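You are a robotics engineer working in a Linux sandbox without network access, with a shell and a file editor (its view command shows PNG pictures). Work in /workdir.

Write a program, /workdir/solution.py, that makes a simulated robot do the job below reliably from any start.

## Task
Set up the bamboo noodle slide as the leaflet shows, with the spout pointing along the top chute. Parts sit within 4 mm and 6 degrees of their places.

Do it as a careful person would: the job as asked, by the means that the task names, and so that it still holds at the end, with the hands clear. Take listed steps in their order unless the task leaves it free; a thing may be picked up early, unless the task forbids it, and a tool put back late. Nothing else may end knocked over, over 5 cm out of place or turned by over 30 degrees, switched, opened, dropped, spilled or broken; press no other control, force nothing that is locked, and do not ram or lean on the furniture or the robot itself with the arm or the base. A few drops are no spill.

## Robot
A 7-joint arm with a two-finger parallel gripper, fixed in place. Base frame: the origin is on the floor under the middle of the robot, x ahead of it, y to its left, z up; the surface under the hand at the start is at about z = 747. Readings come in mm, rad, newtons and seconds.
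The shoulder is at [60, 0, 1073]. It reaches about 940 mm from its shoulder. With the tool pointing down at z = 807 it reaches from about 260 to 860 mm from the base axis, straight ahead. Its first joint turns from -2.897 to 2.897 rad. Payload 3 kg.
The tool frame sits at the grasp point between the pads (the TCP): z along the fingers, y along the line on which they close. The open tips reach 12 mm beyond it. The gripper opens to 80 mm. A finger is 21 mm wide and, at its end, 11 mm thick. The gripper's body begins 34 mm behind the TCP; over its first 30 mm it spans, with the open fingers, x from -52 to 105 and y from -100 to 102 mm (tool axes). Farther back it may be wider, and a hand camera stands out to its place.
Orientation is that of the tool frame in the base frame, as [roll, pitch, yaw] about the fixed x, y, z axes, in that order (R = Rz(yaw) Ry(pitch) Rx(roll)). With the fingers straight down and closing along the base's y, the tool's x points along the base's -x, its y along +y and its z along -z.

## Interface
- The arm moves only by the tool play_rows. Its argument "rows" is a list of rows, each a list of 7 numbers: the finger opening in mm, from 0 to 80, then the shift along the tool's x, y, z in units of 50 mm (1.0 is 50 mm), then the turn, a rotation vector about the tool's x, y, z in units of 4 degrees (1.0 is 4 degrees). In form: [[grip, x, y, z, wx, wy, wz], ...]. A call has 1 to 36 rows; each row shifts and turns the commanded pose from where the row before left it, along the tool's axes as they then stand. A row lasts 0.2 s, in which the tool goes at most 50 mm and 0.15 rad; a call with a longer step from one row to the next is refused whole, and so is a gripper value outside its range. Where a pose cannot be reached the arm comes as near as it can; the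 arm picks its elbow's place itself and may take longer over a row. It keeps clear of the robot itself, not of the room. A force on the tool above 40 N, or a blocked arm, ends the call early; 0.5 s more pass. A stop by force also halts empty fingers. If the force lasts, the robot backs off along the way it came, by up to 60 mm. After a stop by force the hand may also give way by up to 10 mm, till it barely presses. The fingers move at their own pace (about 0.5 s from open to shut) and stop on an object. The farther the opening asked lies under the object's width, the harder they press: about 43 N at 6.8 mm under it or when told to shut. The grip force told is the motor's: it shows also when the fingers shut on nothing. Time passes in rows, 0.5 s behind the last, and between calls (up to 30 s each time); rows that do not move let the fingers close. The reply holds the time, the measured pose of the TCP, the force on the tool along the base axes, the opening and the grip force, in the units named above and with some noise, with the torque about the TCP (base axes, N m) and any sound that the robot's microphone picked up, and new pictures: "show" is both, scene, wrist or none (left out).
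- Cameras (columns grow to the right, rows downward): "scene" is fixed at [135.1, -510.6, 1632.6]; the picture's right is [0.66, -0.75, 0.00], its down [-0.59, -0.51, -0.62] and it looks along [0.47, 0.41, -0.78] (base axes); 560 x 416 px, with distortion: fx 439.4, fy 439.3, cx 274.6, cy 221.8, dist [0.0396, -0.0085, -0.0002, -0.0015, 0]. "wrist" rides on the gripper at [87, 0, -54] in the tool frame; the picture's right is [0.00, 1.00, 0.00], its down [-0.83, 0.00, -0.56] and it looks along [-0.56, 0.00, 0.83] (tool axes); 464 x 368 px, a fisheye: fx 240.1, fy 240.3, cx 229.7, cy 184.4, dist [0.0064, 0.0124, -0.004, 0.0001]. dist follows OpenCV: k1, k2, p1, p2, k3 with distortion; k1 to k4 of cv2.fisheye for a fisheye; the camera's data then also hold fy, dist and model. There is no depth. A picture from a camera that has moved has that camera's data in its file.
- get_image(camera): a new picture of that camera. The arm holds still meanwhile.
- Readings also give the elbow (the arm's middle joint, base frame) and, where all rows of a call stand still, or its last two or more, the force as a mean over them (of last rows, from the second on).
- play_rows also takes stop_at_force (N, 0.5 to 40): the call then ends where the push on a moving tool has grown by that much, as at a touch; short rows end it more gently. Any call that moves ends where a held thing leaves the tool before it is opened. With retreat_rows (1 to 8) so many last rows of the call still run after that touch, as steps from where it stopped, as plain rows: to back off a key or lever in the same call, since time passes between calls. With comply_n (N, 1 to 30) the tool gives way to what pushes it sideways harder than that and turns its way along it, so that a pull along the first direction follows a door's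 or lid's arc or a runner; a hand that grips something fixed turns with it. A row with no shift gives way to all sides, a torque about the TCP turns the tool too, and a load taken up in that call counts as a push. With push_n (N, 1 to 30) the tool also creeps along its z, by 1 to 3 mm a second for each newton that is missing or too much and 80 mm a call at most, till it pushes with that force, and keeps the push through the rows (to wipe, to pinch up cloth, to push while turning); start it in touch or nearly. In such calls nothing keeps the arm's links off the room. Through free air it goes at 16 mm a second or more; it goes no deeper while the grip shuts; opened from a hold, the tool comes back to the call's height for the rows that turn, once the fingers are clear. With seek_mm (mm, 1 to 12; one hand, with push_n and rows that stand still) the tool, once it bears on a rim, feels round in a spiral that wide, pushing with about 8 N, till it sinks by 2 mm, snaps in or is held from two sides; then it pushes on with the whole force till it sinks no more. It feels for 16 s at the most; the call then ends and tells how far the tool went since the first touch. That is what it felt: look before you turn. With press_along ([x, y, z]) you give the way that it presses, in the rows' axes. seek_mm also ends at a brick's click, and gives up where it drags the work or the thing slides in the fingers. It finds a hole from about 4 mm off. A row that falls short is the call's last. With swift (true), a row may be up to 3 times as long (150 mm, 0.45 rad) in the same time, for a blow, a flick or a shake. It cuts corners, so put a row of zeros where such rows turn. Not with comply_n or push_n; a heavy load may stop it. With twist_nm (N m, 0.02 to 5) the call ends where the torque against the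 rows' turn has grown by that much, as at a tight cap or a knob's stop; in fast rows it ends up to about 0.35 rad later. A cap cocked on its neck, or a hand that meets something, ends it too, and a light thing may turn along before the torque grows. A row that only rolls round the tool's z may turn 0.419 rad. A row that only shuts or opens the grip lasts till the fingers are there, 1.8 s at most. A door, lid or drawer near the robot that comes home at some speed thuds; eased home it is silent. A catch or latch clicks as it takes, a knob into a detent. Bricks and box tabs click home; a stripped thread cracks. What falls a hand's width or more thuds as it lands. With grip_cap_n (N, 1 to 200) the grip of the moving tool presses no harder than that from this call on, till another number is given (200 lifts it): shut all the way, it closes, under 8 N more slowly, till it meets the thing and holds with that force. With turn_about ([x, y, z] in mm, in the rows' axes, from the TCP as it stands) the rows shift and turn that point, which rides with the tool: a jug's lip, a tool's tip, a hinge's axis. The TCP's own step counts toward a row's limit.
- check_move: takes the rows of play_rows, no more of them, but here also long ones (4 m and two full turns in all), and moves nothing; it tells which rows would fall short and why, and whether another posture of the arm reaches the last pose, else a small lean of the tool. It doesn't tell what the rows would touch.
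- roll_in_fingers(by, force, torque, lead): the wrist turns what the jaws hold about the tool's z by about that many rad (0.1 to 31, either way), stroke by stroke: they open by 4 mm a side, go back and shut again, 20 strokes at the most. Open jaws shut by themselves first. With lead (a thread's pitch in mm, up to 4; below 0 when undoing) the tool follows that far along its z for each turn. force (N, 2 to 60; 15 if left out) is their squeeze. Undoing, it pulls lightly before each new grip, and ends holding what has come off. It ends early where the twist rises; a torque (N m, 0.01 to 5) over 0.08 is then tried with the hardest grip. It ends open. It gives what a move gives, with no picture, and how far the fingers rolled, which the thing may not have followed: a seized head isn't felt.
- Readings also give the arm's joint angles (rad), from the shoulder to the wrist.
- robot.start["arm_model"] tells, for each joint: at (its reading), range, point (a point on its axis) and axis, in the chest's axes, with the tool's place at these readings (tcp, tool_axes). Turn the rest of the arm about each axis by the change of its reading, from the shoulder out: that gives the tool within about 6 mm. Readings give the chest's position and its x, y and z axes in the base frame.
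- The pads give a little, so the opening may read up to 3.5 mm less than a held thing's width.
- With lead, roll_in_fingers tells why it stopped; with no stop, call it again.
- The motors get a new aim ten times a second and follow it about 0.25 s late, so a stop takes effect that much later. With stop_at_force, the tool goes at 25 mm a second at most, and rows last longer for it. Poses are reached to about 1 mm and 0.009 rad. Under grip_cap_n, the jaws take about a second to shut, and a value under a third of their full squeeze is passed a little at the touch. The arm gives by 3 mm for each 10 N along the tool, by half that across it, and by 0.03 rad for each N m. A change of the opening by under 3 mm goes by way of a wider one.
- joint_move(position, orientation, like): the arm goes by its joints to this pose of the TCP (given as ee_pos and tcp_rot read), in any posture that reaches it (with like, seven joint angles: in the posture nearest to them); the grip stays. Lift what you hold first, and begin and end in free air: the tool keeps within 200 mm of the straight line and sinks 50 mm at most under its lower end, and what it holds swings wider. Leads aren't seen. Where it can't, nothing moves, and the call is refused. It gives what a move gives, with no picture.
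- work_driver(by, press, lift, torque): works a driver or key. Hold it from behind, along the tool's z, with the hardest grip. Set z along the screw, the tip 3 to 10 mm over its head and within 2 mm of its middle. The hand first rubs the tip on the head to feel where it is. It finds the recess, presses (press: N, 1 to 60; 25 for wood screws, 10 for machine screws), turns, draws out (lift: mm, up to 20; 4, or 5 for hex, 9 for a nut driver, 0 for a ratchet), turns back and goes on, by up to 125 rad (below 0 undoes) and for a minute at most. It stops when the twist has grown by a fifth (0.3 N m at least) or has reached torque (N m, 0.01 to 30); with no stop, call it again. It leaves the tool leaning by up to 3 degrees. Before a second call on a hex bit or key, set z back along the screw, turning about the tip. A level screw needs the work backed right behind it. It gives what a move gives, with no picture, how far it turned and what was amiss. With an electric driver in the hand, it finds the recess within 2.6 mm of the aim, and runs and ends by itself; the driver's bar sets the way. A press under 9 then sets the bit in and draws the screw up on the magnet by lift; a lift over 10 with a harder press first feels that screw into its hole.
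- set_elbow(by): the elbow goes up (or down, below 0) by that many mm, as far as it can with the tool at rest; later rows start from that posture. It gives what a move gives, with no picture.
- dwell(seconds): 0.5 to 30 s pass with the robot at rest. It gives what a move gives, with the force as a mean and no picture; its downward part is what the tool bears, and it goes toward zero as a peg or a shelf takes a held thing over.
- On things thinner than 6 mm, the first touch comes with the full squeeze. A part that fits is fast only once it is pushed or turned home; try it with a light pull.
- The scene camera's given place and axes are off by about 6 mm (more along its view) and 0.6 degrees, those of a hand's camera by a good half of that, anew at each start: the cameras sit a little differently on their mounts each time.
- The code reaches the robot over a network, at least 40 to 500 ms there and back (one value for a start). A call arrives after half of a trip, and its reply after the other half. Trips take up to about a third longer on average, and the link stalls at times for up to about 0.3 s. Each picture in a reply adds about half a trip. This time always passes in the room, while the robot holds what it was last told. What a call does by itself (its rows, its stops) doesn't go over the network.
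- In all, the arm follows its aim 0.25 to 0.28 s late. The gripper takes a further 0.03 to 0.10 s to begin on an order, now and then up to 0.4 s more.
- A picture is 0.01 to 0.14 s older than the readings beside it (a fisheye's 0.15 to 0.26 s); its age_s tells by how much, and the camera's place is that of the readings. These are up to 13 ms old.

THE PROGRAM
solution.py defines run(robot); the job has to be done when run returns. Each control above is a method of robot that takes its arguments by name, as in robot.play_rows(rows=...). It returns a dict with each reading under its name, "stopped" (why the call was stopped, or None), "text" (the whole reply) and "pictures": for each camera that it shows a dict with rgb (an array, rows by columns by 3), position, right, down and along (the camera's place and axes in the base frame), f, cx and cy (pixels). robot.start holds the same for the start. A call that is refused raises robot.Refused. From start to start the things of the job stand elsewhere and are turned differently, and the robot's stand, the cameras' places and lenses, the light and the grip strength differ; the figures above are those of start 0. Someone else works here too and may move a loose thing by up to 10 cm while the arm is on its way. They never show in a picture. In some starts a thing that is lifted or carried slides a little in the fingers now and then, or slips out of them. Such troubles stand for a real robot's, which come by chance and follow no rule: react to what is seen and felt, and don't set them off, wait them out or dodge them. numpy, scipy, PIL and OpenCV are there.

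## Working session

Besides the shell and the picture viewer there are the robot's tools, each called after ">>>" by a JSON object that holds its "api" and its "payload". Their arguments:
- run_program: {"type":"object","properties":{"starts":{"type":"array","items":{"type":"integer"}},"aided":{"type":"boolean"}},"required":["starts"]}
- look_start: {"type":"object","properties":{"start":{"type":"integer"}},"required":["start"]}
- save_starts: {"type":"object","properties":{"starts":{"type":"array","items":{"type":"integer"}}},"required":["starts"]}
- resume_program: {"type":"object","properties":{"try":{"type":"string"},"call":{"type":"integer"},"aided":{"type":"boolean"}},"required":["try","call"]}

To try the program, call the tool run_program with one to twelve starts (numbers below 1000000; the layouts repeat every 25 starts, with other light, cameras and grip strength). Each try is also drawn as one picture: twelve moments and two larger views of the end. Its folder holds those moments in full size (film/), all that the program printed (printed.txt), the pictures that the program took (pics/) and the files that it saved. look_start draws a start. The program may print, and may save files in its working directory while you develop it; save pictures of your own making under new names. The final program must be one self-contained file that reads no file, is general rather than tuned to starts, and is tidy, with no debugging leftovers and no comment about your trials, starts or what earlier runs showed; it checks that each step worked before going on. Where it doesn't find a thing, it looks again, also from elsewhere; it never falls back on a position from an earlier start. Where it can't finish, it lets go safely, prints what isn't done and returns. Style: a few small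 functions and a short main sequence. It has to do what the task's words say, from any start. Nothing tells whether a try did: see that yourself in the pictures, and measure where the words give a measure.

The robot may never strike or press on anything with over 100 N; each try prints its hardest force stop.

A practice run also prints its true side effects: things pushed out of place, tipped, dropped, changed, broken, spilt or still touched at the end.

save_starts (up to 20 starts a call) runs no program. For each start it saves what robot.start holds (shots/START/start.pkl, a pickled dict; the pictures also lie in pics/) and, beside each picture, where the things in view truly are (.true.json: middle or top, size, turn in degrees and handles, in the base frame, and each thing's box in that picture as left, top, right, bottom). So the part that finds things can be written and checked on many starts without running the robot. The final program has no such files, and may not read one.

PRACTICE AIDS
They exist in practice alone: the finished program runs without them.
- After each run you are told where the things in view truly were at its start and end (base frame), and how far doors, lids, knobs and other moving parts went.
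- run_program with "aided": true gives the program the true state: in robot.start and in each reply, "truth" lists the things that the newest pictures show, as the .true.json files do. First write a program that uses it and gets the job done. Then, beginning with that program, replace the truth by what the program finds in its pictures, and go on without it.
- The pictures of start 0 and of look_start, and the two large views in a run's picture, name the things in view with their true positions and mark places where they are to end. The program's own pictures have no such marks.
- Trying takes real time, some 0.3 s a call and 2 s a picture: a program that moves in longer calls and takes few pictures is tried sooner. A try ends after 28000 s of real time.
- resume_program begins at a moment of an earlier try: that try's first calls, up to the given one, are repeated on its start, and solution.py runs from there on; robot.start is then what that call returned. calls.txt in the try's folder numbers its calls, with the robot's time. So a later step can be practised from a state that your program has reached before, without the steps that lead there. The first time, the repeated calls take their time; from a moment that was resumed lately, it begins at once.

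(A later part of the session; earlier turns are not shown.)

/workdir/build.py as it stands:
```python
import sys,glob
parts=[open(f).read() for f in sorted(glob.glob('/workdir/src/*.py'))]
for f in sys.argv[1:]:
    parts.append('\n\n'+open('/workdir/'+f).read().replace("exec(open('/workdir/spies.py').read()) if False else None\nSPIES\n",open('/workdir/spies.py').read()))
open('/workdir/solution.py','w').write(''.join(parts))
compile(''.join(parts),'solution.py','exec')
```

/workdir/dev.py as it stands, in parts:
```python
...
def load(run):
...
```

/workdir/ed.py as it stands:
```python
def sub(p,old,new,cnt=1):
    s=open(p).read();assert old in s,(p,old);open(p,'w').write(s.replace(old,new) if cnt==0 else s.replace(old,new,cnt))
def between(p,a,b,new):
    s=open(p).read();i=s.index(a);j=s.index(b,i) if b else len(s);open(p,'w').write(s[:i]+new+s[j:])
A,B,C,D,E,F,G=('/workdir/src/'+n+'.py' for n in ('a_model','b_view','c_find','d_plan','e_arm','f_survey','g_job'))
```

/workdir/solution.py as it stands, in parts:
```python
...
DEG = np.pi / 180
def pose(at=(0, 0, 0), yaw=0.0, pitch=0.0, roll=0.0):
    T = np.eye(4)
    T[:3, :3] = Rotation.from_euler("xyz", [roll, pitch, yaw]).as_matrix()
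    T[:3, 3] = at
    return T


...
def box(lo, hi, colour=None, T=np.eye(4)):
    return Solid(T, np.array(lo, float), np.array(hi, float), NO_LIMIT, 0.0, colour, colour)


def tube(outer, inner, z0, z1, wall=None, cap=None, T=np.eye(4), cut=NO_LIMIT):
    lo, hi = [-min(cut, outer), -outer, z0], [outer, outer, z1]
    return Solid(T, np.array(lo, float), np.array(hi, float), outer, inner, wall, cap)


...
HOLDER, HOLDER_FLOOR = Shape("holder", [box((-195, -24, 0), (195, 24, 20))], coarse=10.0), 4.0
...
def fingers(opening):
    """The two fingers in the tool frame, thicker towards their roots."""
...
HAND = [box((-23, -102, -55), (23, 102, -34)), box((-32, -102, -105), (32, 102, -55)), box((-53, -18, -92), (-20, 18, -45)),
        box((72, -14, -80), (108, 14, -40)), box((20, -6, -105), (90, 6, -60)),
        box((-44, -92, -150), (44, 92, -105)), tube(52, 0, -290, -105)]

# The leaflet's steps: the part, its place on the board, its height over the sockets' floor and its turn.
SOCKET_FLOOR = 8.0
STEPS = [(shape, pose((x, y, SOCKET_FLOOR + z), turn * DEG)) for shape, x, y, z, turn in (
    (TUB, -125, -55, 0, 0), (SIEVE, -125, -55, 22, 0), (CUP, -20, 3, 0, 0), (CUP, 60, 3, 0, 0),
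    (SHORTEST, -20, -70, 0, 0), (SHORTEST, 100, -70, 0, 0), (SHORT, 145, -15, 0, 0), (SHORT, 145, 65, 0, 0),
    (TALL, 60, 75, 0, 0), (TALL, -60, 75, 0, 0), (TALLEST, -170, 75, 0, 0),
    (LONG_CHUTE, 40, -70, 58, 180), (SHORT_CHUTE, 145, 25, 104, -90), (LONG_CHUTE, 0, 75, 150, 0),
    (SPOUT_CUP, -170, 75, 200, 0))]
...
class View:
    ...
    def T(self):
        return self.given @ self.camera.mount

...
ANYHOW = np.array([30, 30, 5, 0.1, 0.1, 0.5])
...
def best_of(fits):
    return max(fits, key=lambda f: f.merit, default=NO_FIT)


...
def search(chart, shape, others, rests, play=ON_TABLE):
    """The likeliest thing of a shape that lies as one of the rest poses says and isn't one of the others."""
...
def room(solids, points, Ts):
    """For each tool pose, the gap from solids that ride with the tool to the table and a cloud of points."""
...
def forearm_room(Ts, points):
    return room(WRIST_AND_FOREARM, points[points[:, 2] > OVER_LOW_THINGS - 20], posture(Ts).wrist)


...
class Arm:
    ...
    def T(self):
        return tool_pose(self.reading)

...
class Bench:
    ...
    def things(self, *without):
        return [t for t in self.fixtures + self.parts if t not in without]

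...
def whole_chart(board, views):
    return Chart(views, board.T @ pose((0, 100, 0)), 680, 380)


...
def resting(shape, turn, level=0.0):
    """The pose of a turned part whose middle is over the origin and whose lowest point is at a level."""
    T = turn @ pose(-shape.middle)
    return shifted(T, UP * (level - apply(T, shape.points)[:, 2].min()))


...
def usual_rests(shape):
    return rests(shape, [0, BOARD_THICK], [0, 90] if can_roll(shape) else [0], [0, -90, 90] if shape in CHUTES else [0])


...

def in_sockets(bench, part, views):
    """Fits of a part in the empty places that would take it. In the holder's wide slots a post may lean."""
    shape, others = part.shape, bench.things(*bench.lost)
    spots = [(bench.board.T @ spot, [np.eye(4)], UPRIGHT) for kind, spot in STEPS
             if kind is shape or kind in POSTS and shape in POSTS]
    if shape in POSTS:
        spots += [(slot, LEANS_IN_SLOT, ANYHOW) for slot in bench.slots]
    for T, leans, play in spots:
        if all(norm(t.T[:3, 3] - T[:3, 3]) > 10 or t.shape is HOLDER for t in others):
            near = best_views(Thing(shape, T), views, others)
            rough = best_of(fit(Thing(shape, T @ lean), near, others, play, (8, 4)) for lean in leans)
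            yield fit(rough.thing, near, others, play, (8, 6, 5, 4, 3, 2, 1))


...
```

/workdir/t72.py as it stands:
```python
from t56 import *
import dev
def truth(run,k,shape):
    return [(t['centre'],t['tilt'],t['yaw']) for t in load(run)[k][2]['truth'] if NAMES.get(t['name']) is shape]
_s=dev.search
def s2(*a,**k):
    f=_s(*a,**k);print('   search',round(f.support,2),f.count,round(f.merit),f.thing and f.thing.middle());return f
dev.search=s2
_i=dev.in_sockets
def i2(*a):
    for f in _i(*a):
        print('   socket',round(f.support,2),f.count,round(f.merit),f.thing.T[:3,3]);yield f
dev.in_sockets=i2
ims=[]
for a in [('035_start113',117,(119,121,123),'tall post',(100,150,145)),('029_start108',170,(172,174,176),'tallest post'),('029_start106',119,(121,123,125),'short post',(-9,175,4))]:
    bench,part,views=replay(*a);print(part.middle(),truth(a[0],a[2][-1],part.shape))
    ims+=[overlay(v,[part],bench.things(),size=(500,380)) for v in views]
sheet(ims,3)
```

```bash
cd /workdir && python build.py && awk 'length>120 {print FILENAME":"FNR": "length}' src/*.py | wc -l; awk 'length>120 {print FILENAME":"FNR": "length": "$0}' src/*.py; python - <<'E'
import ast,re,collections
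s=open('/workdir/solution.py').read();t=ast.parse(s)
names=collections.Counter(re.findall(r'[A-Za-z_]\w*',s))
print([n for n,c in names.items() if c==1 and (re.search(r'def '+n+r'\b',s) or n.isupper() and len(n)>2)])
for f in ast.walk(t):
    if isinstance(f,ast.FunctionDef):
        body=ast.unparse(f.body);un=[a.arg for a in f.args.args if not re.search(r'\b'+a.arg+r'\b',body)]
        if un: print(f.name,un)
        if f.end_lineno-f.lineno>24: print('long',f.name,f.end_lineno-f.lineno)
E
python -m pyflakes solution.py 2>&1 | head
```

```text
10
src/a_model.py:302: 124: HAND = [box((-23, -102, -55), (23, 102, -34)), box((-32, -102, -105), (32, 102, -55)), box((-53, -18, -92), (-20, 18, -45)),
src/d_plan.py:41: 128:     return np.min([(719 - stretch) * 1.5, stretch - 250, 75 - swivel / DEG, 158 - abs(roll / DEG + 45), 2 * bend / DEG], axis=0)
src/d_plan.py:70: 121:     return np.min([3 * room(fingers(opening), points, Ts) + 2, room(HAND, points, Ts), forearm_room(Ts, points)], axis=0)
src/d_plan.py:189: 124:             yield (pose((x, side * y, z), roll=-side * slant * DEG) @ pose(yaw=yaw + 90 * DEG), 28, abs(slant - 90) / 20), 0
src/f_survey.py:11: 123:           [(520, 50, 100), (250, 250, -60), (0, 0, 90), (-100, 350, 10), (-400, 330, -30), (-540, 0, -60), (-300, 0, 110)]]
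src/f_survey.py:65: 123:     """A tool pose from which the camera has a clear sight of a spot; turn and slant (degrees) as far as the arm allows."""
src/f_survey.py:173: 130:     return [resting(shape, pose(pitch=tilt * DEG, roll=roll * DEG), level) for tilt, roll, level in product(tilts, rolls, levels)]
src/f_survey.py:215: 121:     seen = best_of([search(chart, part.shape, others, usual_rests(part.shape), ANYHOW), *in_sockets(bench, part, views)])
src/f_survey.py:237: 127:         guess = search(whole_chart(bench.board, views), part.shape, bench.things(*bench.lost), usual_rests(part.shape), ANYHOW)
src/g_job.py:235: 121:         yield from (T for T in bench.slots if all(norm(t.T[:3, 3] - T[:3, 3]) > 20 or t.shape is HOLDER for t in others))
['BORDER_REPLICATE', 'INTER_NEAREST', 'run']
long find_edges 25
long survey 25
python3.13: No module named pyflakes
```

```bash
cd /workdir && python - <<'E'
# lines never executed in runs 034, 035 (line numbers belong to src_035 for run 035)
import pickle,glob
src=''.join(open(f).read() for f in sorted(glob.glob('src_035/*.py')))
L=set()
for f in glob.glob('runs/035*/lines.pkl'): L|=pickle.load(open(f,'rb'))
import ast
t=ast.parse(src);lines=src.split('\n')
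for f in ast.walk(t):
    if isinstance(f,ast.FunctionDef):
        for n in ast.walk(f):
            if isinstance(n,ast.stmt) and n is not f and n.lineno not in L and not (isinstance(n,ast.Expr) and isinstance(n.value,ast.Constant)):
                if f.name not in ('post_shape','cup_shape','chute_shape','outline','face_rows','ring_rows','__init__','tube'): print(f.name,n.lineno,lines[n.lineno-1].strip()[:110])
E
```

```text
stands 957 return lambda i: NO_STAND
viewpoint 1130 return None
locate_board 1160 raise Defeat("the board wasn't found")
locate_board 1159 scene = View({**arm.reading, **arm.robot.get_image(camera="scene")}, "scene", Camera())
survey 1195 raise Defeat("not found: " + (", ".join(shape.name for shape in bench.missing()) or "leaflet"))
find_near 1268 return False
find_again 1296 return
close_in 1336 raise Mishap(f"the {part.shape.name} doesn't stand as planned")
pick 1348 arm.jaws(move.hold.opening)
pick 1349 bench.lose(part)
pick 1350 raise Mishap(f"the {part.shape.name} isn't between the fingers")
measure 1368 raise Mishap(f"the {part.shape.name} can't be seen in the fingers")
bring_over 1384 raise Mishap(f"the {part.shape.name} keeps sliding")
bring_over 1379 raise Mishap(f"no room to set the {part.shape.name} down")
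align 1398 raise Mishap("the board has moved")
insert 1417 return False
insert 1410 raise Mishap("the part slipped out")
insert 1416 break
put 1439 arm.play(arm.line(shifted(arm.T, UP * 20), 4), comply_n=2)
put 1441 raise Mishap(f"the {part.shape.name} doesn't go in")
let_go 1456 arm.play(arm.line(shifted(arm.T, UP * (TABLE_Z + 15 - arm.T[2, 3])), 3), stop_at_force=4)
let_go 1457 arm.jaws(min(80.0, arm.width + 14))
take_back 1467 put(arm, bench, part, move.hold, origin)
take_back 1470 arm.cross(shifted(move.pick, UP * HOVER), bench.things(part), bench.extent)
build 1649 raise Defeat("no headway")
follow_board 1112 elsewhere = find_board(views[0], self.board.T[:2, 3], (130, 130))
follow_board 1113 seen = elsewhere if elsewhere.count > 150 and elsewhere.support > FAIR else seen
```

```bash
cd /workdir && head -c 1500 x1.py; echo ------; head -c 1500 x2.py; echo -----; head -c 1500 x4.py; echo ----
```

```text
import pickle
def steps(T,poses):
    out=[]
    for P in poses:
        d=untwist(inv(T)@P);out.append([80.0,*map(float,d[:3]/50),*map(float,d[3:]/(4*DEG))]);T=P
    return out
def run(robot):
    rng=np.random.default_rng(0);log=[];T0=tool_pose(robot.start);a=polar(T0)
    for i in range(260):
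        over=i%2
        b=np.array([rng.uniform(800,960),a[1],rng.uniform(790,1050),(rng.uniform(125,205) if over else rng.uniform(-60,60))*DEG,rng.uniform(10,50)*DEG*(-1 if over else 1),0])
        m=np.r_[650,b[1],b[2]+100,b[3:]];m2=np.r_[b[0]-60,b[1],b[2]+50,b[3:]]
        poses=[from_polar(a+(m-a)*k/14) for k in range(1,15)]+[from_polar(m+(m2-m)*k/6) for k in range(1,7)]+[from_polar(m2+(b-m2)*k/4) for k in range(1,5)]
        try: r=robot.check_move(rows=steps(T0,poses))
        except robot.Refused as e: r={'text':'REF '+str(e)}
        log.append((b,r))
    pickle.dump(log,open('log.pkl','wb'))
    print(log[0],log[1])
------
def _exp(robot):
    arm=Arm(robot);arm.opening=0.0
    top=arm.T.copy();top[:3,3]=[517.0,18.6,826]
    def board(): return [t['centre'][:2] for t in arm.reading['truth'] if t['name']=='socket board'][0],[(t['centre'],t['tilt']) for t in arm.reading['truth'] if t['name']=='shortest bamboo post' and t['centre'][0]<600][0]
    def say(s): REC.say('EXP',s,arm.T[:3,3],arm.reading['wrist_force'],board(),np.degrees(untwist(inv(top)@arm.T)[3:]),round(arm.reading['t'],1),(arm.reading['stopped'] or '')[:70])
    for mode in ({'comply_n':1.5},{}):
      for off in [(3,0),(0,2),(5,1),(0,0),(6,4)]:
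        arm.move(shifted(top,[*off,0]),5);arm.play([],still=2);say(f'{off} {mode}')
        arm.play(arm.line(shifted(arm.aim,-UP*31),2),stop_at_force=4,comply_n=1.5);say('   down')
        down=[float(v) for v in -arm.T[2,:3]]
        if arm.T[2,3]>809: arm.play([],still=12,push_n=7,press_along=down,**mode);say('   push')
        if arm.T[2,3]>809: arm.play([],still=10,push_n=8,press_along=down,seek_mm=4);say('   seek')
        arm.play(arm.line(shifted(arm.T,UP*(826-arm.T[2,3])),4),comply_n=2)
_run=_exp
-----
# dev: lay chutes on their sides and photograph them
def spill(arm,bench,part,side,height,turn=0):
    others=bench.things(part);to=planner(part,others)
    for spot in free_spots(bench,part,others):
        if abs(wrap(heading(spot)-np.arctan2(spot[1,3],spot[0,3])-turn*DEG))>0.1: continue
        move=to(spot)
        if move.gap>7 and ease(shifted(spot@pose(UP*50,roll=side*62*DEG)@pose(-UP*50)@move.hold.T,UP*height))>5: break
    else: raise Defeat('no spill')
    pick(arm,bench,move);arm.cross(shifted(move.place,UP*height),others);arm.move(shifted(move.place,UP*height))
    arm.move(shifted(spot@pose(UP*50,roll=side*62*DEG)@pose(-UP*50)@move.hold.T,UP*height));arm.jaws(80);arm.load=None
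    arm.move(shifted(move.place,UP*(height+90)));part.T=spot;bench.lose(part);REC.say('SPILL',part.shape.name,spot[:3,3])
def _exp(robot):
    arm=Arm(robot);bench=survey(arm)
    for shape,side,turn in ((LONG_CHUTE,1,0),(SHORT_CHUTE,-1,0)):
        part=max((t for t in bench.parts if t.shape is shape),key=lambda t:planner(t,bench.things(t))(t.T).gap)
        spill(arm,bench,part,side,75,turn);dump_state(arm,bench)
        others=bench.things(part);spot=part.T[:3,3]
        look_at(arm,[(spot,t) for t in (0,75,-75)],others,TABLE_Z+240,15)
        look_at(arm,[(spot,t) for t in (0,80,-80)],others,TABLE_Z+120,10)
_run=_exp
----
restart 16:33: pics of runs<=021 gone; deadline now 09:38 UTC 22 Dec
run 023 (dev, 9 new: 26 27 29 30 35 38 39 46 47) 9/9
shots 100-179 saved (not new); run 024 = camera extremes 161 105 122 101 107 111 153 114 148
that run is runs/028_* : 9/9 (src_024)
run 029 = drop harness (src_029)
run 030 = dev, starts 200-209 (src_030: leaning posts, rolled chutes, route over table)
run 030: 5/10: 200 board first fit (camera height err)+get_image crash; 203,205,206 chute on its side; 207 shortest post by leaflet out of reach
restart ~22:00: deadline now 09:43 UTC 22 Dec
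resume_program does NOT reproduce slips (random per try). keep.py saves pics to keep/
```

```bash
cd /workdir && python - <<'E'
from ed import *
between(A,"HAND = [box(","\n# The leaflet's steps",'''HAND = [box((-23, -102, -55), (23, 102, -34)), box((-32, -102, -105), (32, 102, -55)),
        box((-53, -18, -92), (-20, 18, -45)), box((72, -14, -80), (108, 14, -40)), box((20, -6, -105), (90, 6, -60)),
        box((-44, -92, -150), (44, 92, -105)), tube(52, 0, -290, -105)]
''')
sub(D,"""    return np.min([(719 - stretch) * 1.5, stretch - 250, 75 - swivel / DEG, 158 - abs(roll / DEG + 45), 2 * bend / DEG], axis=0)
""","""    limits = (719 - stretch) * 1.5, stretch - 250, 75 - swivel / DEG, 158 - abs(roll / DEG + 45), 2 * bend / DEG
    return np.min(limits, axis=0)
""")
sub(D,"""    return np.min([3 * room(fingers(opening), points, Ts) + 2, room(HAND, points, Ts), forearm_room(Ts, points)], axis=0)
""","""    gaps = 3 * room(fingers(opening), points, Ts) + 2, room(HAND, points, Ts), forearm_room(Ts, points)
    return np.min(gaps, axis=0)
""")
sub(D,"""            yield (pose((x, side * y, z), roll=-side * slant * DEG) @ pose(yaw=yaw + 90 * DEG), 28, abs(slant - 90) / 20), 0
""","""            frame = pose((x, side * y, z), roll=-side * slant * DEG) @ pose(yaw=yaw + 90 * DEG)
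            yield (frame, 28, abs(slant - 90) / 20), 0
""")
sub(F,"""(-400, 330, -30), (-540, 0, -60), (-300, 0, 110)]]""","""(-400, 330, -30), (-540, 0, -60),
           (-300, 0, 110)]]""")
sub(F,'''"""A tool pose from which the camera has a clear sight of a spot; turn and slant (degrees) as far as the arm allows."""''','''"""A tool pose with a clear sight of a spot, turned and slanted (degrees) as far as the arm allows."""''')
sub(F,"""    return [resting(shape, pose(pitch=tilt * DEG, roll=roll * DEG), level) for tilt, roll, level in product(tilts, rolls, levels)]
""","""    return [resting(shape, pose(pitch=tilt * DEG, roll=roll * DEG), level)
            for tilt, roll, level in product(tilts, rolls, levels)]
""")
sub(F,"""    seen = best_of([search(chart, part.shape, others, usual_rests(part.shape), ANYHOW), *in_sockets(bench, part, views)])
""","""    seen = search(chart, part.shape, others, usual_rests(part.shape), ANYHOW)
    seen = best_of([seen, *in_sockets(bench, part, views)])
""")
sub(F,"""        guess = search(whole_chart(bench.board, views), part.shape, bench.things(*bench.lost), usual_rests(part.shape), ANYHOW)
""","""        chart, others = whole_chart(bench.board, views), bench.things(*bench.lost)
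        guess = search(chart, part.shape, others, usual_rests(part.shape), ANYHOW)
""")
sub(G,"""        yield from (T for T in bench.slots if all(norm(t.T[:3, 3] - T[:3, 3]) > 20 or t.shape is HOLDER for t in others))
""","""        yield from (T for T in bench.slots if vacant(T, others))
""")
sub(F,"""        if all(norm(t.T[:3, 3] - T[:3, 3]) > 10 or t.shape is HOLDER for t in others):
""","""        if vacant(T, others):
""")
sub(F,"def in_sockets(",'''def vacant(T, things):
    return all(norm(t.T[:3, 3] - T[:3, 3]) > 20 or t.shape is HOLDER for t in things)


def in_sockets(''')
E
python build.py && awk 'length>120' solution.py | wc -l && python - <<'E'
from dev import *
# does a 20 mm radius confuse any two places of the leaflet?
P=np.array([T[:3,3] for _,T in STEPS]+[[0,0,0]]);d=norm(P[:,None]-P,axis=2)+np.eye(len(P))*99;print(d.min())
E
python t72.py 2>&1 | head -12; cp -r src src_036
```

```text
0
21.748563170931547
   search 0.27 527 34 [640.38 496.37 791.26]
   socket 0.02 159 0 [411.35 294.17 755.  ]
   socket 0.03 335 0 [483.69 293.88 754.97]
   socket 0.06 537 1 [541.21 347.69 753.32]
   socket 0.04 438 1 [497.28 418.54 757.38]
   socket 0.05 378 1 [416.46 501.67 755.98]
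   search 0.67 607 261 [592.   467.03 847.9 ]
035_start113 tall post True [ 87.97 179.78  19.9 ] tilt 0.0 lost [] 29.8 s
0.6640393623180239 607
[592.1  466.84 847.9 ] [([413.0, 651.0, 832.0], 0, -45.0), ([592.0, 466.0, 848.0], 0, -48.0)]
Traceback (most recent call last):
  File "/workdir/t72.py", line 16, in <module>
```

```bash
cd /workdir && sed -i 's/return all(norm(t.T\[:3, 3\] - T\[:3, 3\]) > 20 or/return all(norm(t.T[:3, 3] - T[:3, 3]) > 15 or/' src/f_survey.py && grep -n -A1 "def vacant" src/f_survey.py && python build.py && rm -r src_036 && cp -r src src_036 && tail -15 solution.py && df -h /workdir | tail -1
```

```text
189:def vacant(T, things):
190-    return all(norm(t.T[:3, 3] - T[:3, 3]) > 15 or t.shape is HOLDER for t in things)
    raise Defeat("no headway")


def run(robot):
    arm, bench = Arm(robot), None
    try:
        bench = survey(arm)
        build(arm, bench)
        print("The slide is set up.")
    except (Defeat, Mishap, robot.Refused) as reason:
        placed = bench.placed() if bench else [None] * len(STEPS)
        undone = [shape.name for (shape, _), part in zip(STEPS, placed) if part is None]
        print(f"Stopped: {reason}. Not set up: {', '.join(undone) or 'nothing, but the last look failed'}.")
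        with suppress(robot.Refused):
            let_go(arm)
/dev/vda        252G  3.2G   78G   4% /
```

>>> {"api": "run_program", "payload": {"starts": [222,223,224,225,226,227,228,229,230,231]}}

```text
start 222: the program ran to its end; ended at 687 s after 270 calls; force stops 0; side effects: none; picture: runs/036_start222/film.png
truly, at the start (base frame, mm): socket board middle [392.0, 404.0, 760.0], turned -42.0 degrees; shortest bamboo post middle [350.0, 759.0, 782.0], turned -148.0 degrees; shortest bamboo post middle [543.0, 647.0, 782.0], turned -163.0 degrees; short bamboo post middle [522.0, 531.0, 809.0], turned -48.0 degrees; short bamboo post middle [635.0, 407.0, 809.0], turned -48.0 degrees; tall bamboo post middle [408.0, 655.0, 832.0], turned -48.0 degrees; tall bamboo post middle [559.0, 489.0, 832.0], turned -48.0 degrees; tallest bamboo post middle [484.0, 572.0, 857.0], turned -48.0 degrees; long bamboo chute middle [224.0, 602.0, 777.0], turned 43.0 degrees; short bamboo chute middle [75.0, 803.0, 776.0], turned -128.0 degrees; long bamboo chute middle [133.0, 686.0, 777.0], turned -142.0 degrees; bamboo dipping cup middle [888.0, 123.0, 774.0], turned -70.0 degrees; bamboo dipping cup middle [706.0, -46.0, 774.0], turned 88.0 degrees; bamboo spout cup middle [797.0, 82.0, 786.0], turned 152.0 degrees; small cedar tub middle [604.0, 211.0, 772.0], turned -147.0 degrees; woven noodle sieve middle [749.0, 302.0, 768.0], turned 171.0 degrees
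truly, at the end (base frame, mm): socket board middle [392.0, 404.0, 760.0], turned -42.0 degrees; shortest bamboo post middle [331.0, 365.0, 790.0], turned -128.0 degrees; shortest bamboo post middle [419.0, 285.0, 790.0], turned -43.0 degrees; short bamboo post middle [543.0, 354.0, 813.0], turned -177.0 degrees; short bamboo post middle [489.0, 295.0, 813.0], turned -17.0 degrees; tall bamboo post middle [398.0, 500.0, 836.0], turned -37.0 degrees; tall bamboo post middle [487.0, 419.0, 836.0], turned -46.0 degrees; tallest bamboo post middle [317.0, 574.0, 861.0], turned -35.0 degrees; long bamboo chute middle [443.0, 459.0, 935.0], turned -42.0 degrees; short bamboo chute middle [517.0, 325.0, 888.0], turned -132.0 degrees; long bamboo chute middle [375.0, 326.0, 843.0], turned 138.0 degrees; bamboo dipping cup middle [440.0, 366.0, 782.0], turned 150.0 degrees; bamboo dipping cup middle [380.0, 419.0, 782.0], turned -173.0 degrees; bamboo spout cup middle [330.0, 561.0, 994.0], turned -42.0 degrees; small cedar tub middle [264.0, 447.0, 780.0], turned -107.0 degrees; woven noodle sieve middle [263.0, 446.0, 798.0], turned -149.0 degrees
Trying again: the dipping cup isn't where it was
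The slide is set up.

start 223: the program ran to its end; ended at 663 s after 267 calls; force stops 0; side effects: none; picture: runs/036_start223/film.png
truly, at the start (base frame, mm): socket board middle [556.0, 78.0, 760.0], turned -89.0 degrees; shortest bamboo post middle [857.0, 212.0, 782.0], turned 25.0 degrees; shortest bamboo post middle [752.0, -133.0, 782.0], turned 79.0 degrees; short bamboo post middle [752.0, 103.0, 809.0], turned -91.0 degrees; short bamboo post middle [748.0, -64.0, 809.0], turned -91.0 degrees; tall bamboo post middle [756.0, 271.0, 832.0], turned -91.0 degrees; tall bamboo post middle [751.0, 48.0, 832.0], turned -91.0 degrees; tallest bamboo post middle [753.0, 159.0, 857.0], turned -91.0 degrees; long bamboo chute middle [709.0, 363.0, 777.0], turned 7.0 degrees; short bamboo chute middle [653.0, 623.0, 776.0], turned -170.0 degrees; long bamboo chute middle [647.0, 473.0, 777.0], turned 5.0 degrees; bamboo dipping cup middle [477.0, -312.0, 774.0], turned -85.0 degrees; bamboo dipping cup middle [669.0, -356.0, 774.0], turned -91.0 degrees; bamboo spout cup middle [530.0, -395.0, 786.0], turned -174.0 degrees; small cedar tub middle [494.0, -206.0, 772.0], turned 78.0 degrees; woven noodle sieve middle [688.0, -237.0, 768.0], turned -74.0 degrees
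truly, at the end (base frame, mm): socket board middle [556.0, 78.0, 760.0], turned -89.0 degrees; shortest bamboo post middle [488.0, -23.0, 790.0], turned -165.0 degrees; shortest bamboo post middle [486.0, 97.0, 790.0], turned 78.0 degrees; short bamboo post middle [624.0, -65.0, 813.0], turned 119.0 degrees; short bamboo post middle [544.0, -67.0, 813.0], turned -61.0 degrees; tall bamboo post middle [632.0, 19.0, 836.0], turned -111.0 degrees; tall bamboo post middle [631.0, 140.0, 836.0], turned -61.0 degrees; tallest bamboo post middle [628.0, 249.0, 861.0], turned -81.0 degrees; long bamboo chute middle [632.0, 79.0, 935.0], turned -89.0 degrees; short bamboo chute middle [584.0, -66.0, 888.0], turned -179.0 degrees; long bamboo chute middle [487.0, 38.0, 843.0], turned 91.0 degrees; bamboo dipping cup middle [560.0, 18.0, 782.0], turned -15.0 degrees; bamboo dipping cup middle [559.0, 98.0, 782.0], turned -81.0 degrees; bamboo spout cup middle [628.0, 231.0, 994.0], turned -89.0 degrees; small cedar tub middle [500.0, 202.0, 780.0], turned 128.0 degrees; woven noodle sieve middle [499.0, 202.0, 798.0], turned -11.0 degrees
Trying again: the sieve isn't where it was
The slide is set up.

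start 224: the program ran to its end; ended at 784 s after 284 calls; force stops 0; side effects: none; picture: runs/036_start224/film.png
truly, at the start (base frame, mm): socket board middle [639.0, 8.0, 760.0], turned -90.0 degrees; shortest bamboo post middle [907.0, -44.0, 782.0], turned -94.0 degrees; shortest bamboo post middle [875.0, 16.0, 782.0], turned -154.0 degrees; short bamboo post middle [801.0, -15.0, 809.0], turned -90.0 degrees; short bamboo post middle [800.0, -183.0, 809.0], turned -90.0 degrees; tall bamboo post middle [802.0, 153.0, 832.0], turned -90.0 degrees; tall bamboo post middle [801.0, -71.0, 832.0], turned -90.0 degrees; tallest bamboo post middle [801.0, 41.0, 857.0], turned -90.0 degrees; long bamboo chute middle [715.0, 275.0, 777.0], turned 0.0 degrees; short bamboo chute middle [626.0, 347.0, 776.0], turned 177.0 degrees; long bamboo chute middle [633.0, 488.0, 777.0], turned 148.0 degrees; bamboo dipping cup middle [503.0, -487.0, 774.0], turned -84.0 degrees; bamboo dipping cup middle [719.0, -498.0, 774.0], turned 132.0 degrees; bamboo spout cup middle [606.0, -534.0, 786.0], turned -24.0 degrees; small cedar tub middle [556.0, -312.0, 772.0], turned -47.0 degrees; woven noodle sieve middle [718.0, -298.0, 768.0], turned 101.0 degrees
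truly, at the end (base frame, mm): socket board middle [639.0, 8.0, 760.0], turned -90.0 degrees; short bamboo post middle [623.0, -136.0, 813.0], turned -100.0 degrees; short bamboo post middle [703.0, -138.0, 813.0], turned -100.0 degrees; tall bamboo post middle [714.0, 68.0, 836.0], turned -78.0 degrees; tall bamboo post middle [713.0, -53.0, 836.0], turned -89.0 degrees; tallest bamboo post middle [715.0, 178.0, 861.0], turned -78.0 degrees; long bamboo chute middle [714.0, 7.0, 935.0], turned -91.0 degrees; short bamboo chute middle [664.0, -137.0, 888.0], turned 179.0 degrees; long bamboo chute middle [569.0, -31.0, 843.0], turned 90.0 degrees; bamboo dipping cup middle [641.0, -52.0, 782.0], turned -63.0 degrees; bamboo dipping cup middle [641.0, 27.0, 782.0], turned -115.0 degrees; bamboo spout cup middle [714.0, 159.0, 994.0], turned -89.0 degrees; small cedar tub middle [585.0, 133.0, 780.0], turned 2.0 degrees; woven noodle sieve middle [584.0, 133.0, 798.0], turned 142.0 degrees; post holder middle [801.0, -15.0, 757.0], turned -90.0 degrees
The slide is set up.

start 225: the program ran to its end; ended at 680 s after 234 calls; force stops 0; side effects: slide top on the floor; picture: runs/036_start225/film.png
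truly, at the start (base frame, mm): socket board middle [591.0, 0.0, 760.0], turned -90.0 degrees; shortest bamboo post middle [861.0, 4.0, 782.0], turned -39.0 degrees; shortest bamboo post middle [777.0, -233.0, 782.0], turned -169.0 degrees; short bamboo post middle [759.0, 0.0, 809.0], turned -90.0 degrees; short bamboo post middle [760.0, -168.0, 809.0], turned -90.0 degrees; tall bamboo post middle [758.0, 168.0, 832.0], turned -90.0 degrees; tall bamboo post middle [759.0, -56.0, 832.0], turned -90.0 degrees; tallest bamboo post middle [759.0, 56.0, 857.0], turned -90.0 degrees; long bamboo chute middle [581.0, 265.0, 777.0], turned 2.0 degrees; short bamboo chute middle [608.0, 343.0, 776.0], turned -180.0 degrees; long bamboo chute middle [660.0, 414.0, 777.0], turned 179.0 degrees; bamboo dipping cup middle [768.0, -383.0, 774.0], turned -85.0 degrees; bamboo dipping cup middle [620.0, -420.0, 774.0], turned 9.0 degrees; bamboo spout cup middle [498.0, -430.0, 786.0], turned -83.0 degrees; small cedar tub middle [521.0, -293.0, 772.0], turned -114.0 degrees; woven noodle sieve middle [678.0, -278.0, 768.0], turned -93.0 degrees
truly, at the end (base frame, mm): socket board middle [591.0, 0.0, 760.0], turned -90.0 degrees; shortest bamboo post middle [521.0, -100.0, 790.0], turned 131.0 degrees; shortest bamboo post middle [521.0, 20.0, 790.0], turned -78.0 degrees; short bamboo post middle [656.0, -144.0, 813.0], turned 131.0 degrees; short bamboo post middle [576.0, -144.0, 813.0], turned -72.0 degrees; tall bamboo post middle [666.0, -60.0, 836.0], turned -110.0 degrees; tall bamboo post middle [666.0, 60.0, 836.0], turned -70.0 degrees; long bamboo chute middle [581.0, 265.0, 777.0], turned 2.0 degrees; short bamboo chute middle [608.0, 343.0, 776.0], turned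 -180.0 degrees; long bamboo chute middle [660.0, 414.0, 777.0], turned 179.0 degrees; bamboo dipping cup middle [594.0, 20.0, 782.0], turned 15.0 degrees; bamboo dipping cup middle [593.0, -59.0, 782.0], turned 19.0 degrees; bamboo spout cup middle [498.0, -430.0, 786.0], turned -83.0 degrees; small cedar tub middle [537.0, 125.0, 780.0], turned -65.0 degrees; woven noodle sieve middle [537.0, 124.0, 798.0], turned -54.0 degrees; leaflet middle [919.0, -351.0, 880.0], turned -92.0 degrees
Trying again: stopped in row 9: the held thing left the tool; the commanded pose is now the measured one
Stopped: the tallest post wasn't found. Not set up: tallest post, long chute, short chute, long chute, spout cup.

start 226: the program ran to its end; ended at 825 s after 283 calls; force stops 0; side effects: none; picture: runs/036_start226/film.png
truly, at the start (base frame, mm): socket board middle [384.0, 407.0, 760.0], turned -47.0 degrees; shortest bamboo post middle [547.0, 712.0, 782.0], turned 79.0 degrees; shortest bamboo post middle [536.0, 616.0, 782.0], turned -128.0 degrees; short bamboo post middle [516.0, 535.0, 809.0], turned -42.0 degrees; short bamboo post middle [640.0, 421.0, 809.0], turned -42.0 degrees; tall bamboo post middle [392.0, 648.0, 832.0], turned -42.0 degrees; tall bamboo post middle [557.0, 497.0, 832.0], turned -42.0 degrees; tallest bamboo post middle [475.0, 572.0, 857.0], turned -42.0 degrees; long bamboo chute middle [239.0, 623.0, 777.0], turned 43.0 degrees; short bamboo chute middle [182.0, 668.0, 776.0], turned -136.0 degrees; long bamboo chute middle [143.0, 734.0, 777.0], turned 43.0 degrees; bamboo dipping cup middle [629.0, 16.0, 774.0], turned -43.0 degrees; bamboo dipping cup middle [823.0, 149.0, 774.0], turned 23.0 degrees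; bamboo spout cup middle [716.0, 64.0, 786.0], turned -12.0 degrees; small cedar tub middle [593.0, 199.0, 772.0], turned -40.0 degrees; woven noodle sieve middle [710.0, 297.0, 768.0], turned -117.0 degrees
truly, at the end (base frame, mm): socket board middle [384.0, 407.0, 760.0], turned -47.0 degrees; short bamboo post middle [530.0, 345.0, 813.0], turned 169.0 degrees; short bamboo post middle [472.0, 291.0, 813.0], turned -22.0 degrees; tall bamboo post middle [397.0, 502.0, 836.0], turned -40.0 degrees; tall bamboo post middle [479.0, 414.0, 836.0], turned -38.0 degrees; tallest bamboo post middle [322.0, 582.0, 861.0], turned -34.0 degrees; long bamboo chute middle [439.0, 458.0, 935.0], turned -47.0 degrees; short bamboo chute middle [502.0, 318.0, 888.0], turned -137.0 degrees; long bamboo chute middle [360.0, 330.0, 843.0], turned 133.0 degrees; bamboo dipping cup middle [427.0, 364.0, 782.0], turned 28.0 degrees; bamboo dipping cup middle [372.0, 423.0, 782.0], turned 35.0 degrees; bamboo spout cup middle [335.0, 569.0, 994.0], turned -47.0 degrees; small cedar tub middle [259.0, 461.0, 780.0], turned 14.0 degrees; woven noodle sieve middle [258.0, 460.0, 798.0], turned -77.0 degrees; post holder middle [516.0, 535.0, 757.0], turned -42.0 degrees
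The slide is set up.

start 227: the program ran to its end; ended at 1896 s after 524 calls; force stops 0; side effects: none; picture: runs/036_start227/film.png
truly, at the start (base frame, mm): socket board middle [371.0, 442.0, 760.0], turned -45.0 degrees; shortest bamboo post middle [581.0, 569.0, 782.0], turned 149.0 degrees; shortest bamboo post middle [526.0, 687.0, 782.0], turned -28.0 degrees; short bamboo post middle [496.0, 567.0, 809.0], turned -45.0 degrees; short bamboo post middle [615.0, 448.0, 809.0], turned -45.0 degrees; tall bamboo post middle [378.0, 686.0, 832.0], turned -45.0 degrees; tall bamboo post middle [536.0, 527.0, 832.0], turned -45.0 degrees; tallest bamboo post middle [457.0, 607.0, 857.0], turned -45.0 degrees; long bamboo chute middle [261.0, 706.0, 777.0], turned -134.0 degrees; short bamboo chute middle [66.0, 682.0, 776.0], turned 39.0 degrees; long bamboo chute middle [28.0, 799.0, 777.0], turned 51.0 degrees; bamboo dipping cup middle [823.0, 265.0, 774.0], turned 2.0 degrees; bamboo dipping cup middle [769.0, 138.0, 774.0], turned -169.0 degrees; bamboo spout cup middle [726.0, 372.0, 786.0], turned -49.0 degrees; small cedar tub middle [552.0, 178.0, 772.0], turned 159.0 degrees; woven noodle sieve middle [638.0, 304.0, 768.0], turned -35.0 degrees
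truly, at the end (base frame, mm): socket board middle [371.0, 442.0, 760.0], turned -45.0 degrees; short bamboo post middle [520.0, 386.0, 813.0], turned -75.0 degrees; short bamboo post middle [463.0, 328.0, 813.0], turned -44.0 degrees; tall bamboo post middle [466.0, 453.0, 836.0], turned -64.0 degrees; tall bamboo post middle [382.0, 537.0, 836.0], turned -34.0 degrees; tallest bamboo post middle [303.0, 615.0, 861.0], turned -33.0 degrees; long bamboo chute middle [425.0, 494.0, 935.0], turned -45.0 degrees; short bamboo chute middle [492.0, 357.0, 888.0], turned -135.0 degrees; long bamboo chute middle [350.0, 365.0, 843.0], turned 135.0 degrees; bamboo dipping cup middle [359.0, 457.0, 782.0], turned 93.0 degrees; bamboo dipping cup middle [415.0, 401.0, 782.0], turned -108.0 degrees; bamboo spout cup middle [317.0, 602.0, 994.0], turned -44.0 degrees; small cedar tub middle [245.0, 492.0, 780.0], turned -149.0 degrees; woven noodle sieve middle [245.0, 490.0, 798.0], turned 7.0 degrees; post holder middle [496.0, 567.0, 757.0], turned -45.0 degrees
Trying again: the long chute keeps sliding
Trying again: no room to set the long chute down
Trying again: the long chute keeps sliding
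Trying again: the long chute can't be seen in the fingers
Trying again: the long chute keeps sliding
Trying again: the long chute isn't between the fingers
Trying again: the long chute keeps sliding
Trying again: no room to set the long chute down
Trying again: the long chute doesn't stand as planned
The slide is set up.

start 228: the program ran to its end; ended at 691 s after 266 calls; force stops 0; side effects: none; picture: runs/036_start228/film.png
truly, at the start (base frame, mm): socket board middle [559.0, 165.0, 760.0], turned -88.0 degrees; shortest bamboo post middle [748.0, 382.0, 782.0], turned -16.0 degrees; shortest bamboo post middle [776.0, -125.0, 782.0], turned -43.0 degrees; short bamboo post middle [742.0, 136.0, 809.0], turned -94.0 degrees; short bamboo post middle [729.0, -32.0, 809.0], turned -94.0 degrees; tall bamboo post middle [755.0, 303.0, 832.0], turned -94.0 degrees; tall bamboo post middle [738.0, 80.0, 832.0], turned -94.0 degrees; tallest bamboo post middle [747.0, 191.0, 857.0], turned -94.0 degrees; long bamboo chute middle [563.0, 435.0, 777.0], turned -2.0 degrees; short bamboo chute middle [632.0, 657.0, 776.0], turned -27.0 degrees; long bamboo chute middle [650.0, 547.0, 777.0], turned 179.0 degrees; bamboo dipping cup middle [532.0, -283.0, 774.0], turned -152.0 degrees; bamboo dipping cup middle [455.0, -267.0, 774.0], turned 83.0 degrees; bamboo spout cup middle [699.0, -367.0, 786.0], turned -96.0 degrees; small cedar tub middle [486.0, -138.0, 772.0], turned -60.0 degrees; woven noodle sieve middle [671.0, -164.0, 768.0], turned -100.0 degrees
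truly, at the end (base frame, mm): socket board middle [559.0, 165.0, 760.0], turned -88.0 degrees; shortest bamboo post middle [493.0, 61.0, 790.0], turned -166.0 degrees; shortest bamboo post middle [489.0, 182.0, 790.0], turned 24.0 degrees; short bamboo post middle [630.0, 22.0, 813.0], turned 126.0 degrees; short bamboo post middle [550.0, 19.0, 813.0], turned -122.0 degrees; tall bamboo post middle [632.0, 228.0, 836.0], turned -99.0 degrees; tall bamboo post middle [637.0, 108.0, 836.0], turned -93.0 degrees; tallest bamboo post middle [628.0, 337.0, 861.0], turned -74.0 degrees; long bamboo chute middle [634.0, 167.0, 935.0], turned -88.0 degrees; short bamboo chute middle [589.0, 20.0, 888.0], turned -178.0 degrees; long bamboo chute middle [492.0, 121.0, 843.0], turned 92.0 degrees; bamboo dipping cup middle [561.0, 185.0, 782.0], turned -141.0 degrees; bamboo dipping cup middle [564.0, 104.0, 782.0], turned 154.0 degrees; bamboo spout cup middle [628.0, 318.0, 994.0], turned -87.0 degrees; small cedar tub middle [500.0, 287.0, 780.0], turned -12.0 degrees; woven noodle sieve middle [500.0, 287.0, 798.0], turned -58.0 degrees
The slide is set up.

start 229: the program ran to its end; ended at 627 s after 258 calls; force stops 0; side effects: none; picture: runs/036_start229/film.png
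truly, at the start (base frame, mm): socket board middle [270.0, 405.0, 760.0], turned -45.0 degrees; shortest bamboo post middle [447.0, 596.0, 782.0], turned 40.0 degrees; shortest bamboo post middle [624.0, 331.0, 782.0], turned -133.0 degrees; short bamboo post middle [390.0, 532.0, 809.0], turned -45.0 degrees; short bamboo post middle [509.0, 413.0, 809.0], turned -45.0 degrees; tall bamboo post middle [272.0, 651.0, 832.0], turned -45.0 degrees; tall bamboo post middle [430.0, 492.0, 832.0], turned -45.0 degrees; tallest bamboo post middle [351.0, 571.0, 857.0], turned -45.0 degrees; long bamboo chute middle [87.0, 617.0, 777.0], turned 38.0 degrees; short bamboo chute middle [312.0, 810.0, 776.0], turned 125.0 degrees; long bamboo chute middle [0.0, 690.0, 777.0], turned -128.0 degrees; bamboo dipping cup middle [722.0, 205.0, 774.0], turned 46.0 degrees; bamboo dipping cup middle [627.0, 119.0, 774.0], turned 3.0 degrees; bamboo spout cup middle [558.0, 23.0, 786.0], turned -130.0 degrees; small cedar tub middle [429.0, 125.0, 772.0], turned -56.0 degrees; woven noodle sieve middle [571.0, 257.0, 768.0], turned -46.0 degrees
truly, at the end (base frame, mm): socket board middle [270.0, 405.0, 760.0], turned -45.0 degrees; shortest bamboo post middle [292.0, 284.0, 790.0], turned 20.0 degrees; shortest bamboo post middle [207.0, 369.0, 790.0], turned -74.0 degrees; short bamboo post middle [419.0, 348.0, 813.0], turned -84.0 degrees; short bamboo post middle [362.0, 292.0, 813.0], turned -5.0 degrees; tall bamboo post middle [281.0, 500.0, 836.0], turned -54.0 degrees; tall bamboo post middle [366.0, 415.0, 836.0], turned -47.0 degrees; tallest bamboo post middle [203.0, 578.0, 861.0], turned -34.0 degrees; long bamboo chute middle [324.0, 457.0, 935.0], turned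 -45.0 degrees; short bamboo chute middle [391.0, 320.0, 888.0], turned -135.0 degrees; long bamboo chute middle [249.0, 327.0, 843.0], turned 135.0 degrees; bamboo dipping cup middle [258.0, 420.0, 782.0], turned 57.0 degrees; bamboo dipping cup middle [316.0, 364.0, 782.0], turned 63.0 degrees; bamboo spout cup middle [216.0, 564.0, 994.0], turned -44.0 degrees; small cedar tub middle [144.0, 454.0, 780.0], turned 2.0 degrees; woven noodle sieve middle [145.0, 453.0, 798.0], turned 4.0 degrees
The slide is set up.

start 230: the program ran to its end; ended at 729 s after 274 calls; force stops 0; side effects: none; picture: runs/036_start230/film.png
truly, at the start (base frame, mm): socket board middle [251.0, 416.0, 760.0], turned -42.0 degrees; shortest bamboo post middle [347.0, 726.0, 782.0], turned -105.0 degrees; shortest bamboo post middle [717.0, 212.0, 782.0], turned 65.0 degrees; short bamboo post middle [413.0, 547.0, 809.0], turned -44.0 degrees; short bamboo post middle [533.0, 430.0, 809.0], turned -44.0 degrees; tall bamboo post middle [293.0, 665.0, 832.0], turned -44.0 degrees; tall bamboo post middle [453.0, 508.0, 832.0], turned -44.0 degrees; tallest bamboo post middle [373.0, 586.0, 857.0], turned -44.0 degrees; long bamboo chute middle [98.0, 610.0, 777.0], turned 45.0 degrees; short bamboo chute middle [-6.0, 655.0, 776.0], turned -129.0 degrees; long bamboo chute middle [-68.0, 757.0, 777.0], turned -138.0 degrees; bamboo dipping cup middle [620.0, 158.0, 774.0], turned 117.0 degrees; bamboo dipping cup middle [670.0, 336.0, 774.0], turned 43.0 degrees; bamboo spout cup middle [584.0, 49.0, 786.0], turned -6.0 degrees; small cedar tub middle [428.0, 144.0, 772.0], turned -67.0 degrees; woven noodle sieve middle [552.0, 280.0, 768.0], turned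 -36.0 degrees
truly, at the end (base frame, mm): socket board middle [251.0, 416.0, 760.0], turned -42.0 degrees; shortest bamboo post middle [278.0, 297.0, 790.0], turned 97.0 degrees; shortest bamboo post middle [189.0, 378.0, 790.0], turned 144.0 degrees; short bamboo post middle [402.0, 366.0, 813.0], turned -85.0 degrees; short bamboo post middle [348.0, 307.0, 813.0], turned -8.0 degrees; tall bamboo post middle [346.0, 431.0, 836.0], turned -63.0 degrees; tall bamboo post middle [257.0, 512.0, 836.0], turned -35.0 degrees; tallest bamboo post middle [176.0, 586.0, 861.0], turned -33.0 degrees; long bamboo chute middle [302.0, 471.0, 935.0], turned -43.0 degrees; short bamboo chute middle [375.0, 336.0, 888.0], turned -132.0 degrees; long bamboo chute middle [233.0, 338.0, 843.0], turned 138.0 degrees; bamboo dipping cup middle [297.0, 377.0, 782.0], turned 179.0 degrees; bamboo dipping cup middle [238.0, 431.0, 782.0], turned 43.0 degrees; bamboo spout cup middle [190.0, 573.0, 994.0], turned -42.0 degrees; small cedar tub middle [122.0, 460.0, 780.0], turned 0.0 degrees; woven noodle sieve middle [122.0, 459.0, 798.0], turned 12.0 degrees
Trying again: stopped in row 2: the held thing left the tool; the commanded pose is now the measured one
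The slide is set up.

start 231: the program ran to its end; ended at 603 s after 248 calls; force stops 0; side effects: none; picture: runs/036_start231/film.png
truly, at the start (base frame, mm): socket board middle [378.0, 367.0, 760.0], turned -45.0 degrees; shortest bamboo post middle [308.0, 632.0, 782.0], turned 164.0 degrees; shortest bamboo post middle [581.0, 573.0, 782.0], turned -92.0 degrees; short bamboo post middle [496.0, 496.0, 809.0], turned -45.0 degrees; short bamboo post middle [615.0, 378.0, 809.0], turned -45.0 degrees; tall bamboo post middle [378.0, 615.0, 832.0], turned -45.0 degrees; tall bamboo post middle [536.0, 457.0, 832.0], turned -45.0 degrees; tallest bamboo post middle [457.0, 536.0, 857.0], turned -45.0 degrees; long bamboo chute middle [85.0, 815.0, 777.0], turned 51.0 degrees; short bamboo chute middle [123.0, 558.0, 776.0], turned -162.0 degrees; long bamboo chute middle [71.0, 680.0, 777.0], turned -133.0 degrees; bamboo dipping cup middle [637.0, 65.0, 774.0], turned 120.0 degrees; bamboo dipping cup middle [727.0, 295.0, 774.0], turned -147.0 degrees; bamboo spout cup middle [777.0, 183.0, 786.0], turned -42.0 degrees; small cedar tub middle [508.0, 109.0, 772.0], turned -47.0 degrees; woven noodle sieve middle [649.0, 229.0, 768.0], turned -44.0 degrees
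truly, at the end (base frame, mm): socket board middle [378.0, 367.0, 760.0], turned -45.0 degrees; shortest bamboo post middle [314.0, 332.0, 790.0], turned 33.0 degrees; shortest bamboo post middle [398.0, 246.0, 790.0], turned -162.0 degrees; short bamboo post middle [526.0, 310.0, 813.0], turned -95.0 degrees; short bamboo post middle [469.0, 253.0, 813.0], turned -14.0 degrees; tall bamboo post middle [473.0, 377.0, 836.0], turned -64.0 degrees; tall bamboo post middle [389.0, 463.0, 836.0], turned -13.0 degrees; tallest bamboo post middle [311.0, 541.0, 861.0], turned -33.0 degrees; long bamboo chute middle [356.0, 290.0, 843.0], turned 135.0 degrees; short bamboo chute middle [498.0, 281.0, 888.0], turned -135.0 degrees; long bamboo chute middle [432.0, 419.0, 935.0], turned -45.0 degrees; bamboo dipping cup middle [422.0, 326.0, 782.0], turned 131.0 degrees; bamboo dipping cup middle [366.0, 383.0, 782.0], turned 174.0 degrees; bamboo spout cup middle [325.0, 527.0, 994.0], turned -45.0 degrees; small cedar tub middle [252.0, 417.0, 780.0], turned 3.0 degrees; woven noodle sieve middle [252.0, 416.0, 798.0], turned 8.0 degrees
The slide is set up.
```

```bash
cd /workdir; ls runs/036_start225 runs/036_start227; ls runs/036_start227/pics | wc -l; sed -n 150,185p runs/036_start225/calls.txt | cut -c1-220
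```

```text
runs/036_start225:
calls.txt
film
film.png
pics
printed.txt
solution.py

runs/036_start227:
calls.txt
film
film.png
pics
printed.txt
solution.py
532
150 379.7 s play_rows
151 380.8 s play_rows
152 382.2 s play_rows
153 384.9 s play_rows
154 385.9 s play_rows
155 388.3 s play_rows
156 390.3 s play_rows
157 392.1 s play_rows
158 396.9 s play_rows
159 397.9 s play_rows
160 399.9 s play_rows
161 401.8 s play_rows
162 403.0 s play_rows
163 404.4 s play_rows
164 407.1 s play_rows
165 408.8 s play_rows
166 410.2 s play_rows
167 412.4 s play_rows
168 413.4 s play_rows
169 415.6 s play_rows
170 417.5 s play_rows
171 422.6 s play_rows
172 423.7 s play_rows
173 425.7 s play_rows
174 430.9 s play_rows
175 432.1 s play_rows
176 433.5 s play_rows
177 436.1 s play_rows
178 437.2 s play_rows
179 438.6 s play_rows
180 441.4 s play_rows
181 442.9 s play_rows
182 445.1 s play_rows
183 446.3 s play_rows
184 449.6 s play_rows
185 450.8 s play_rows
```

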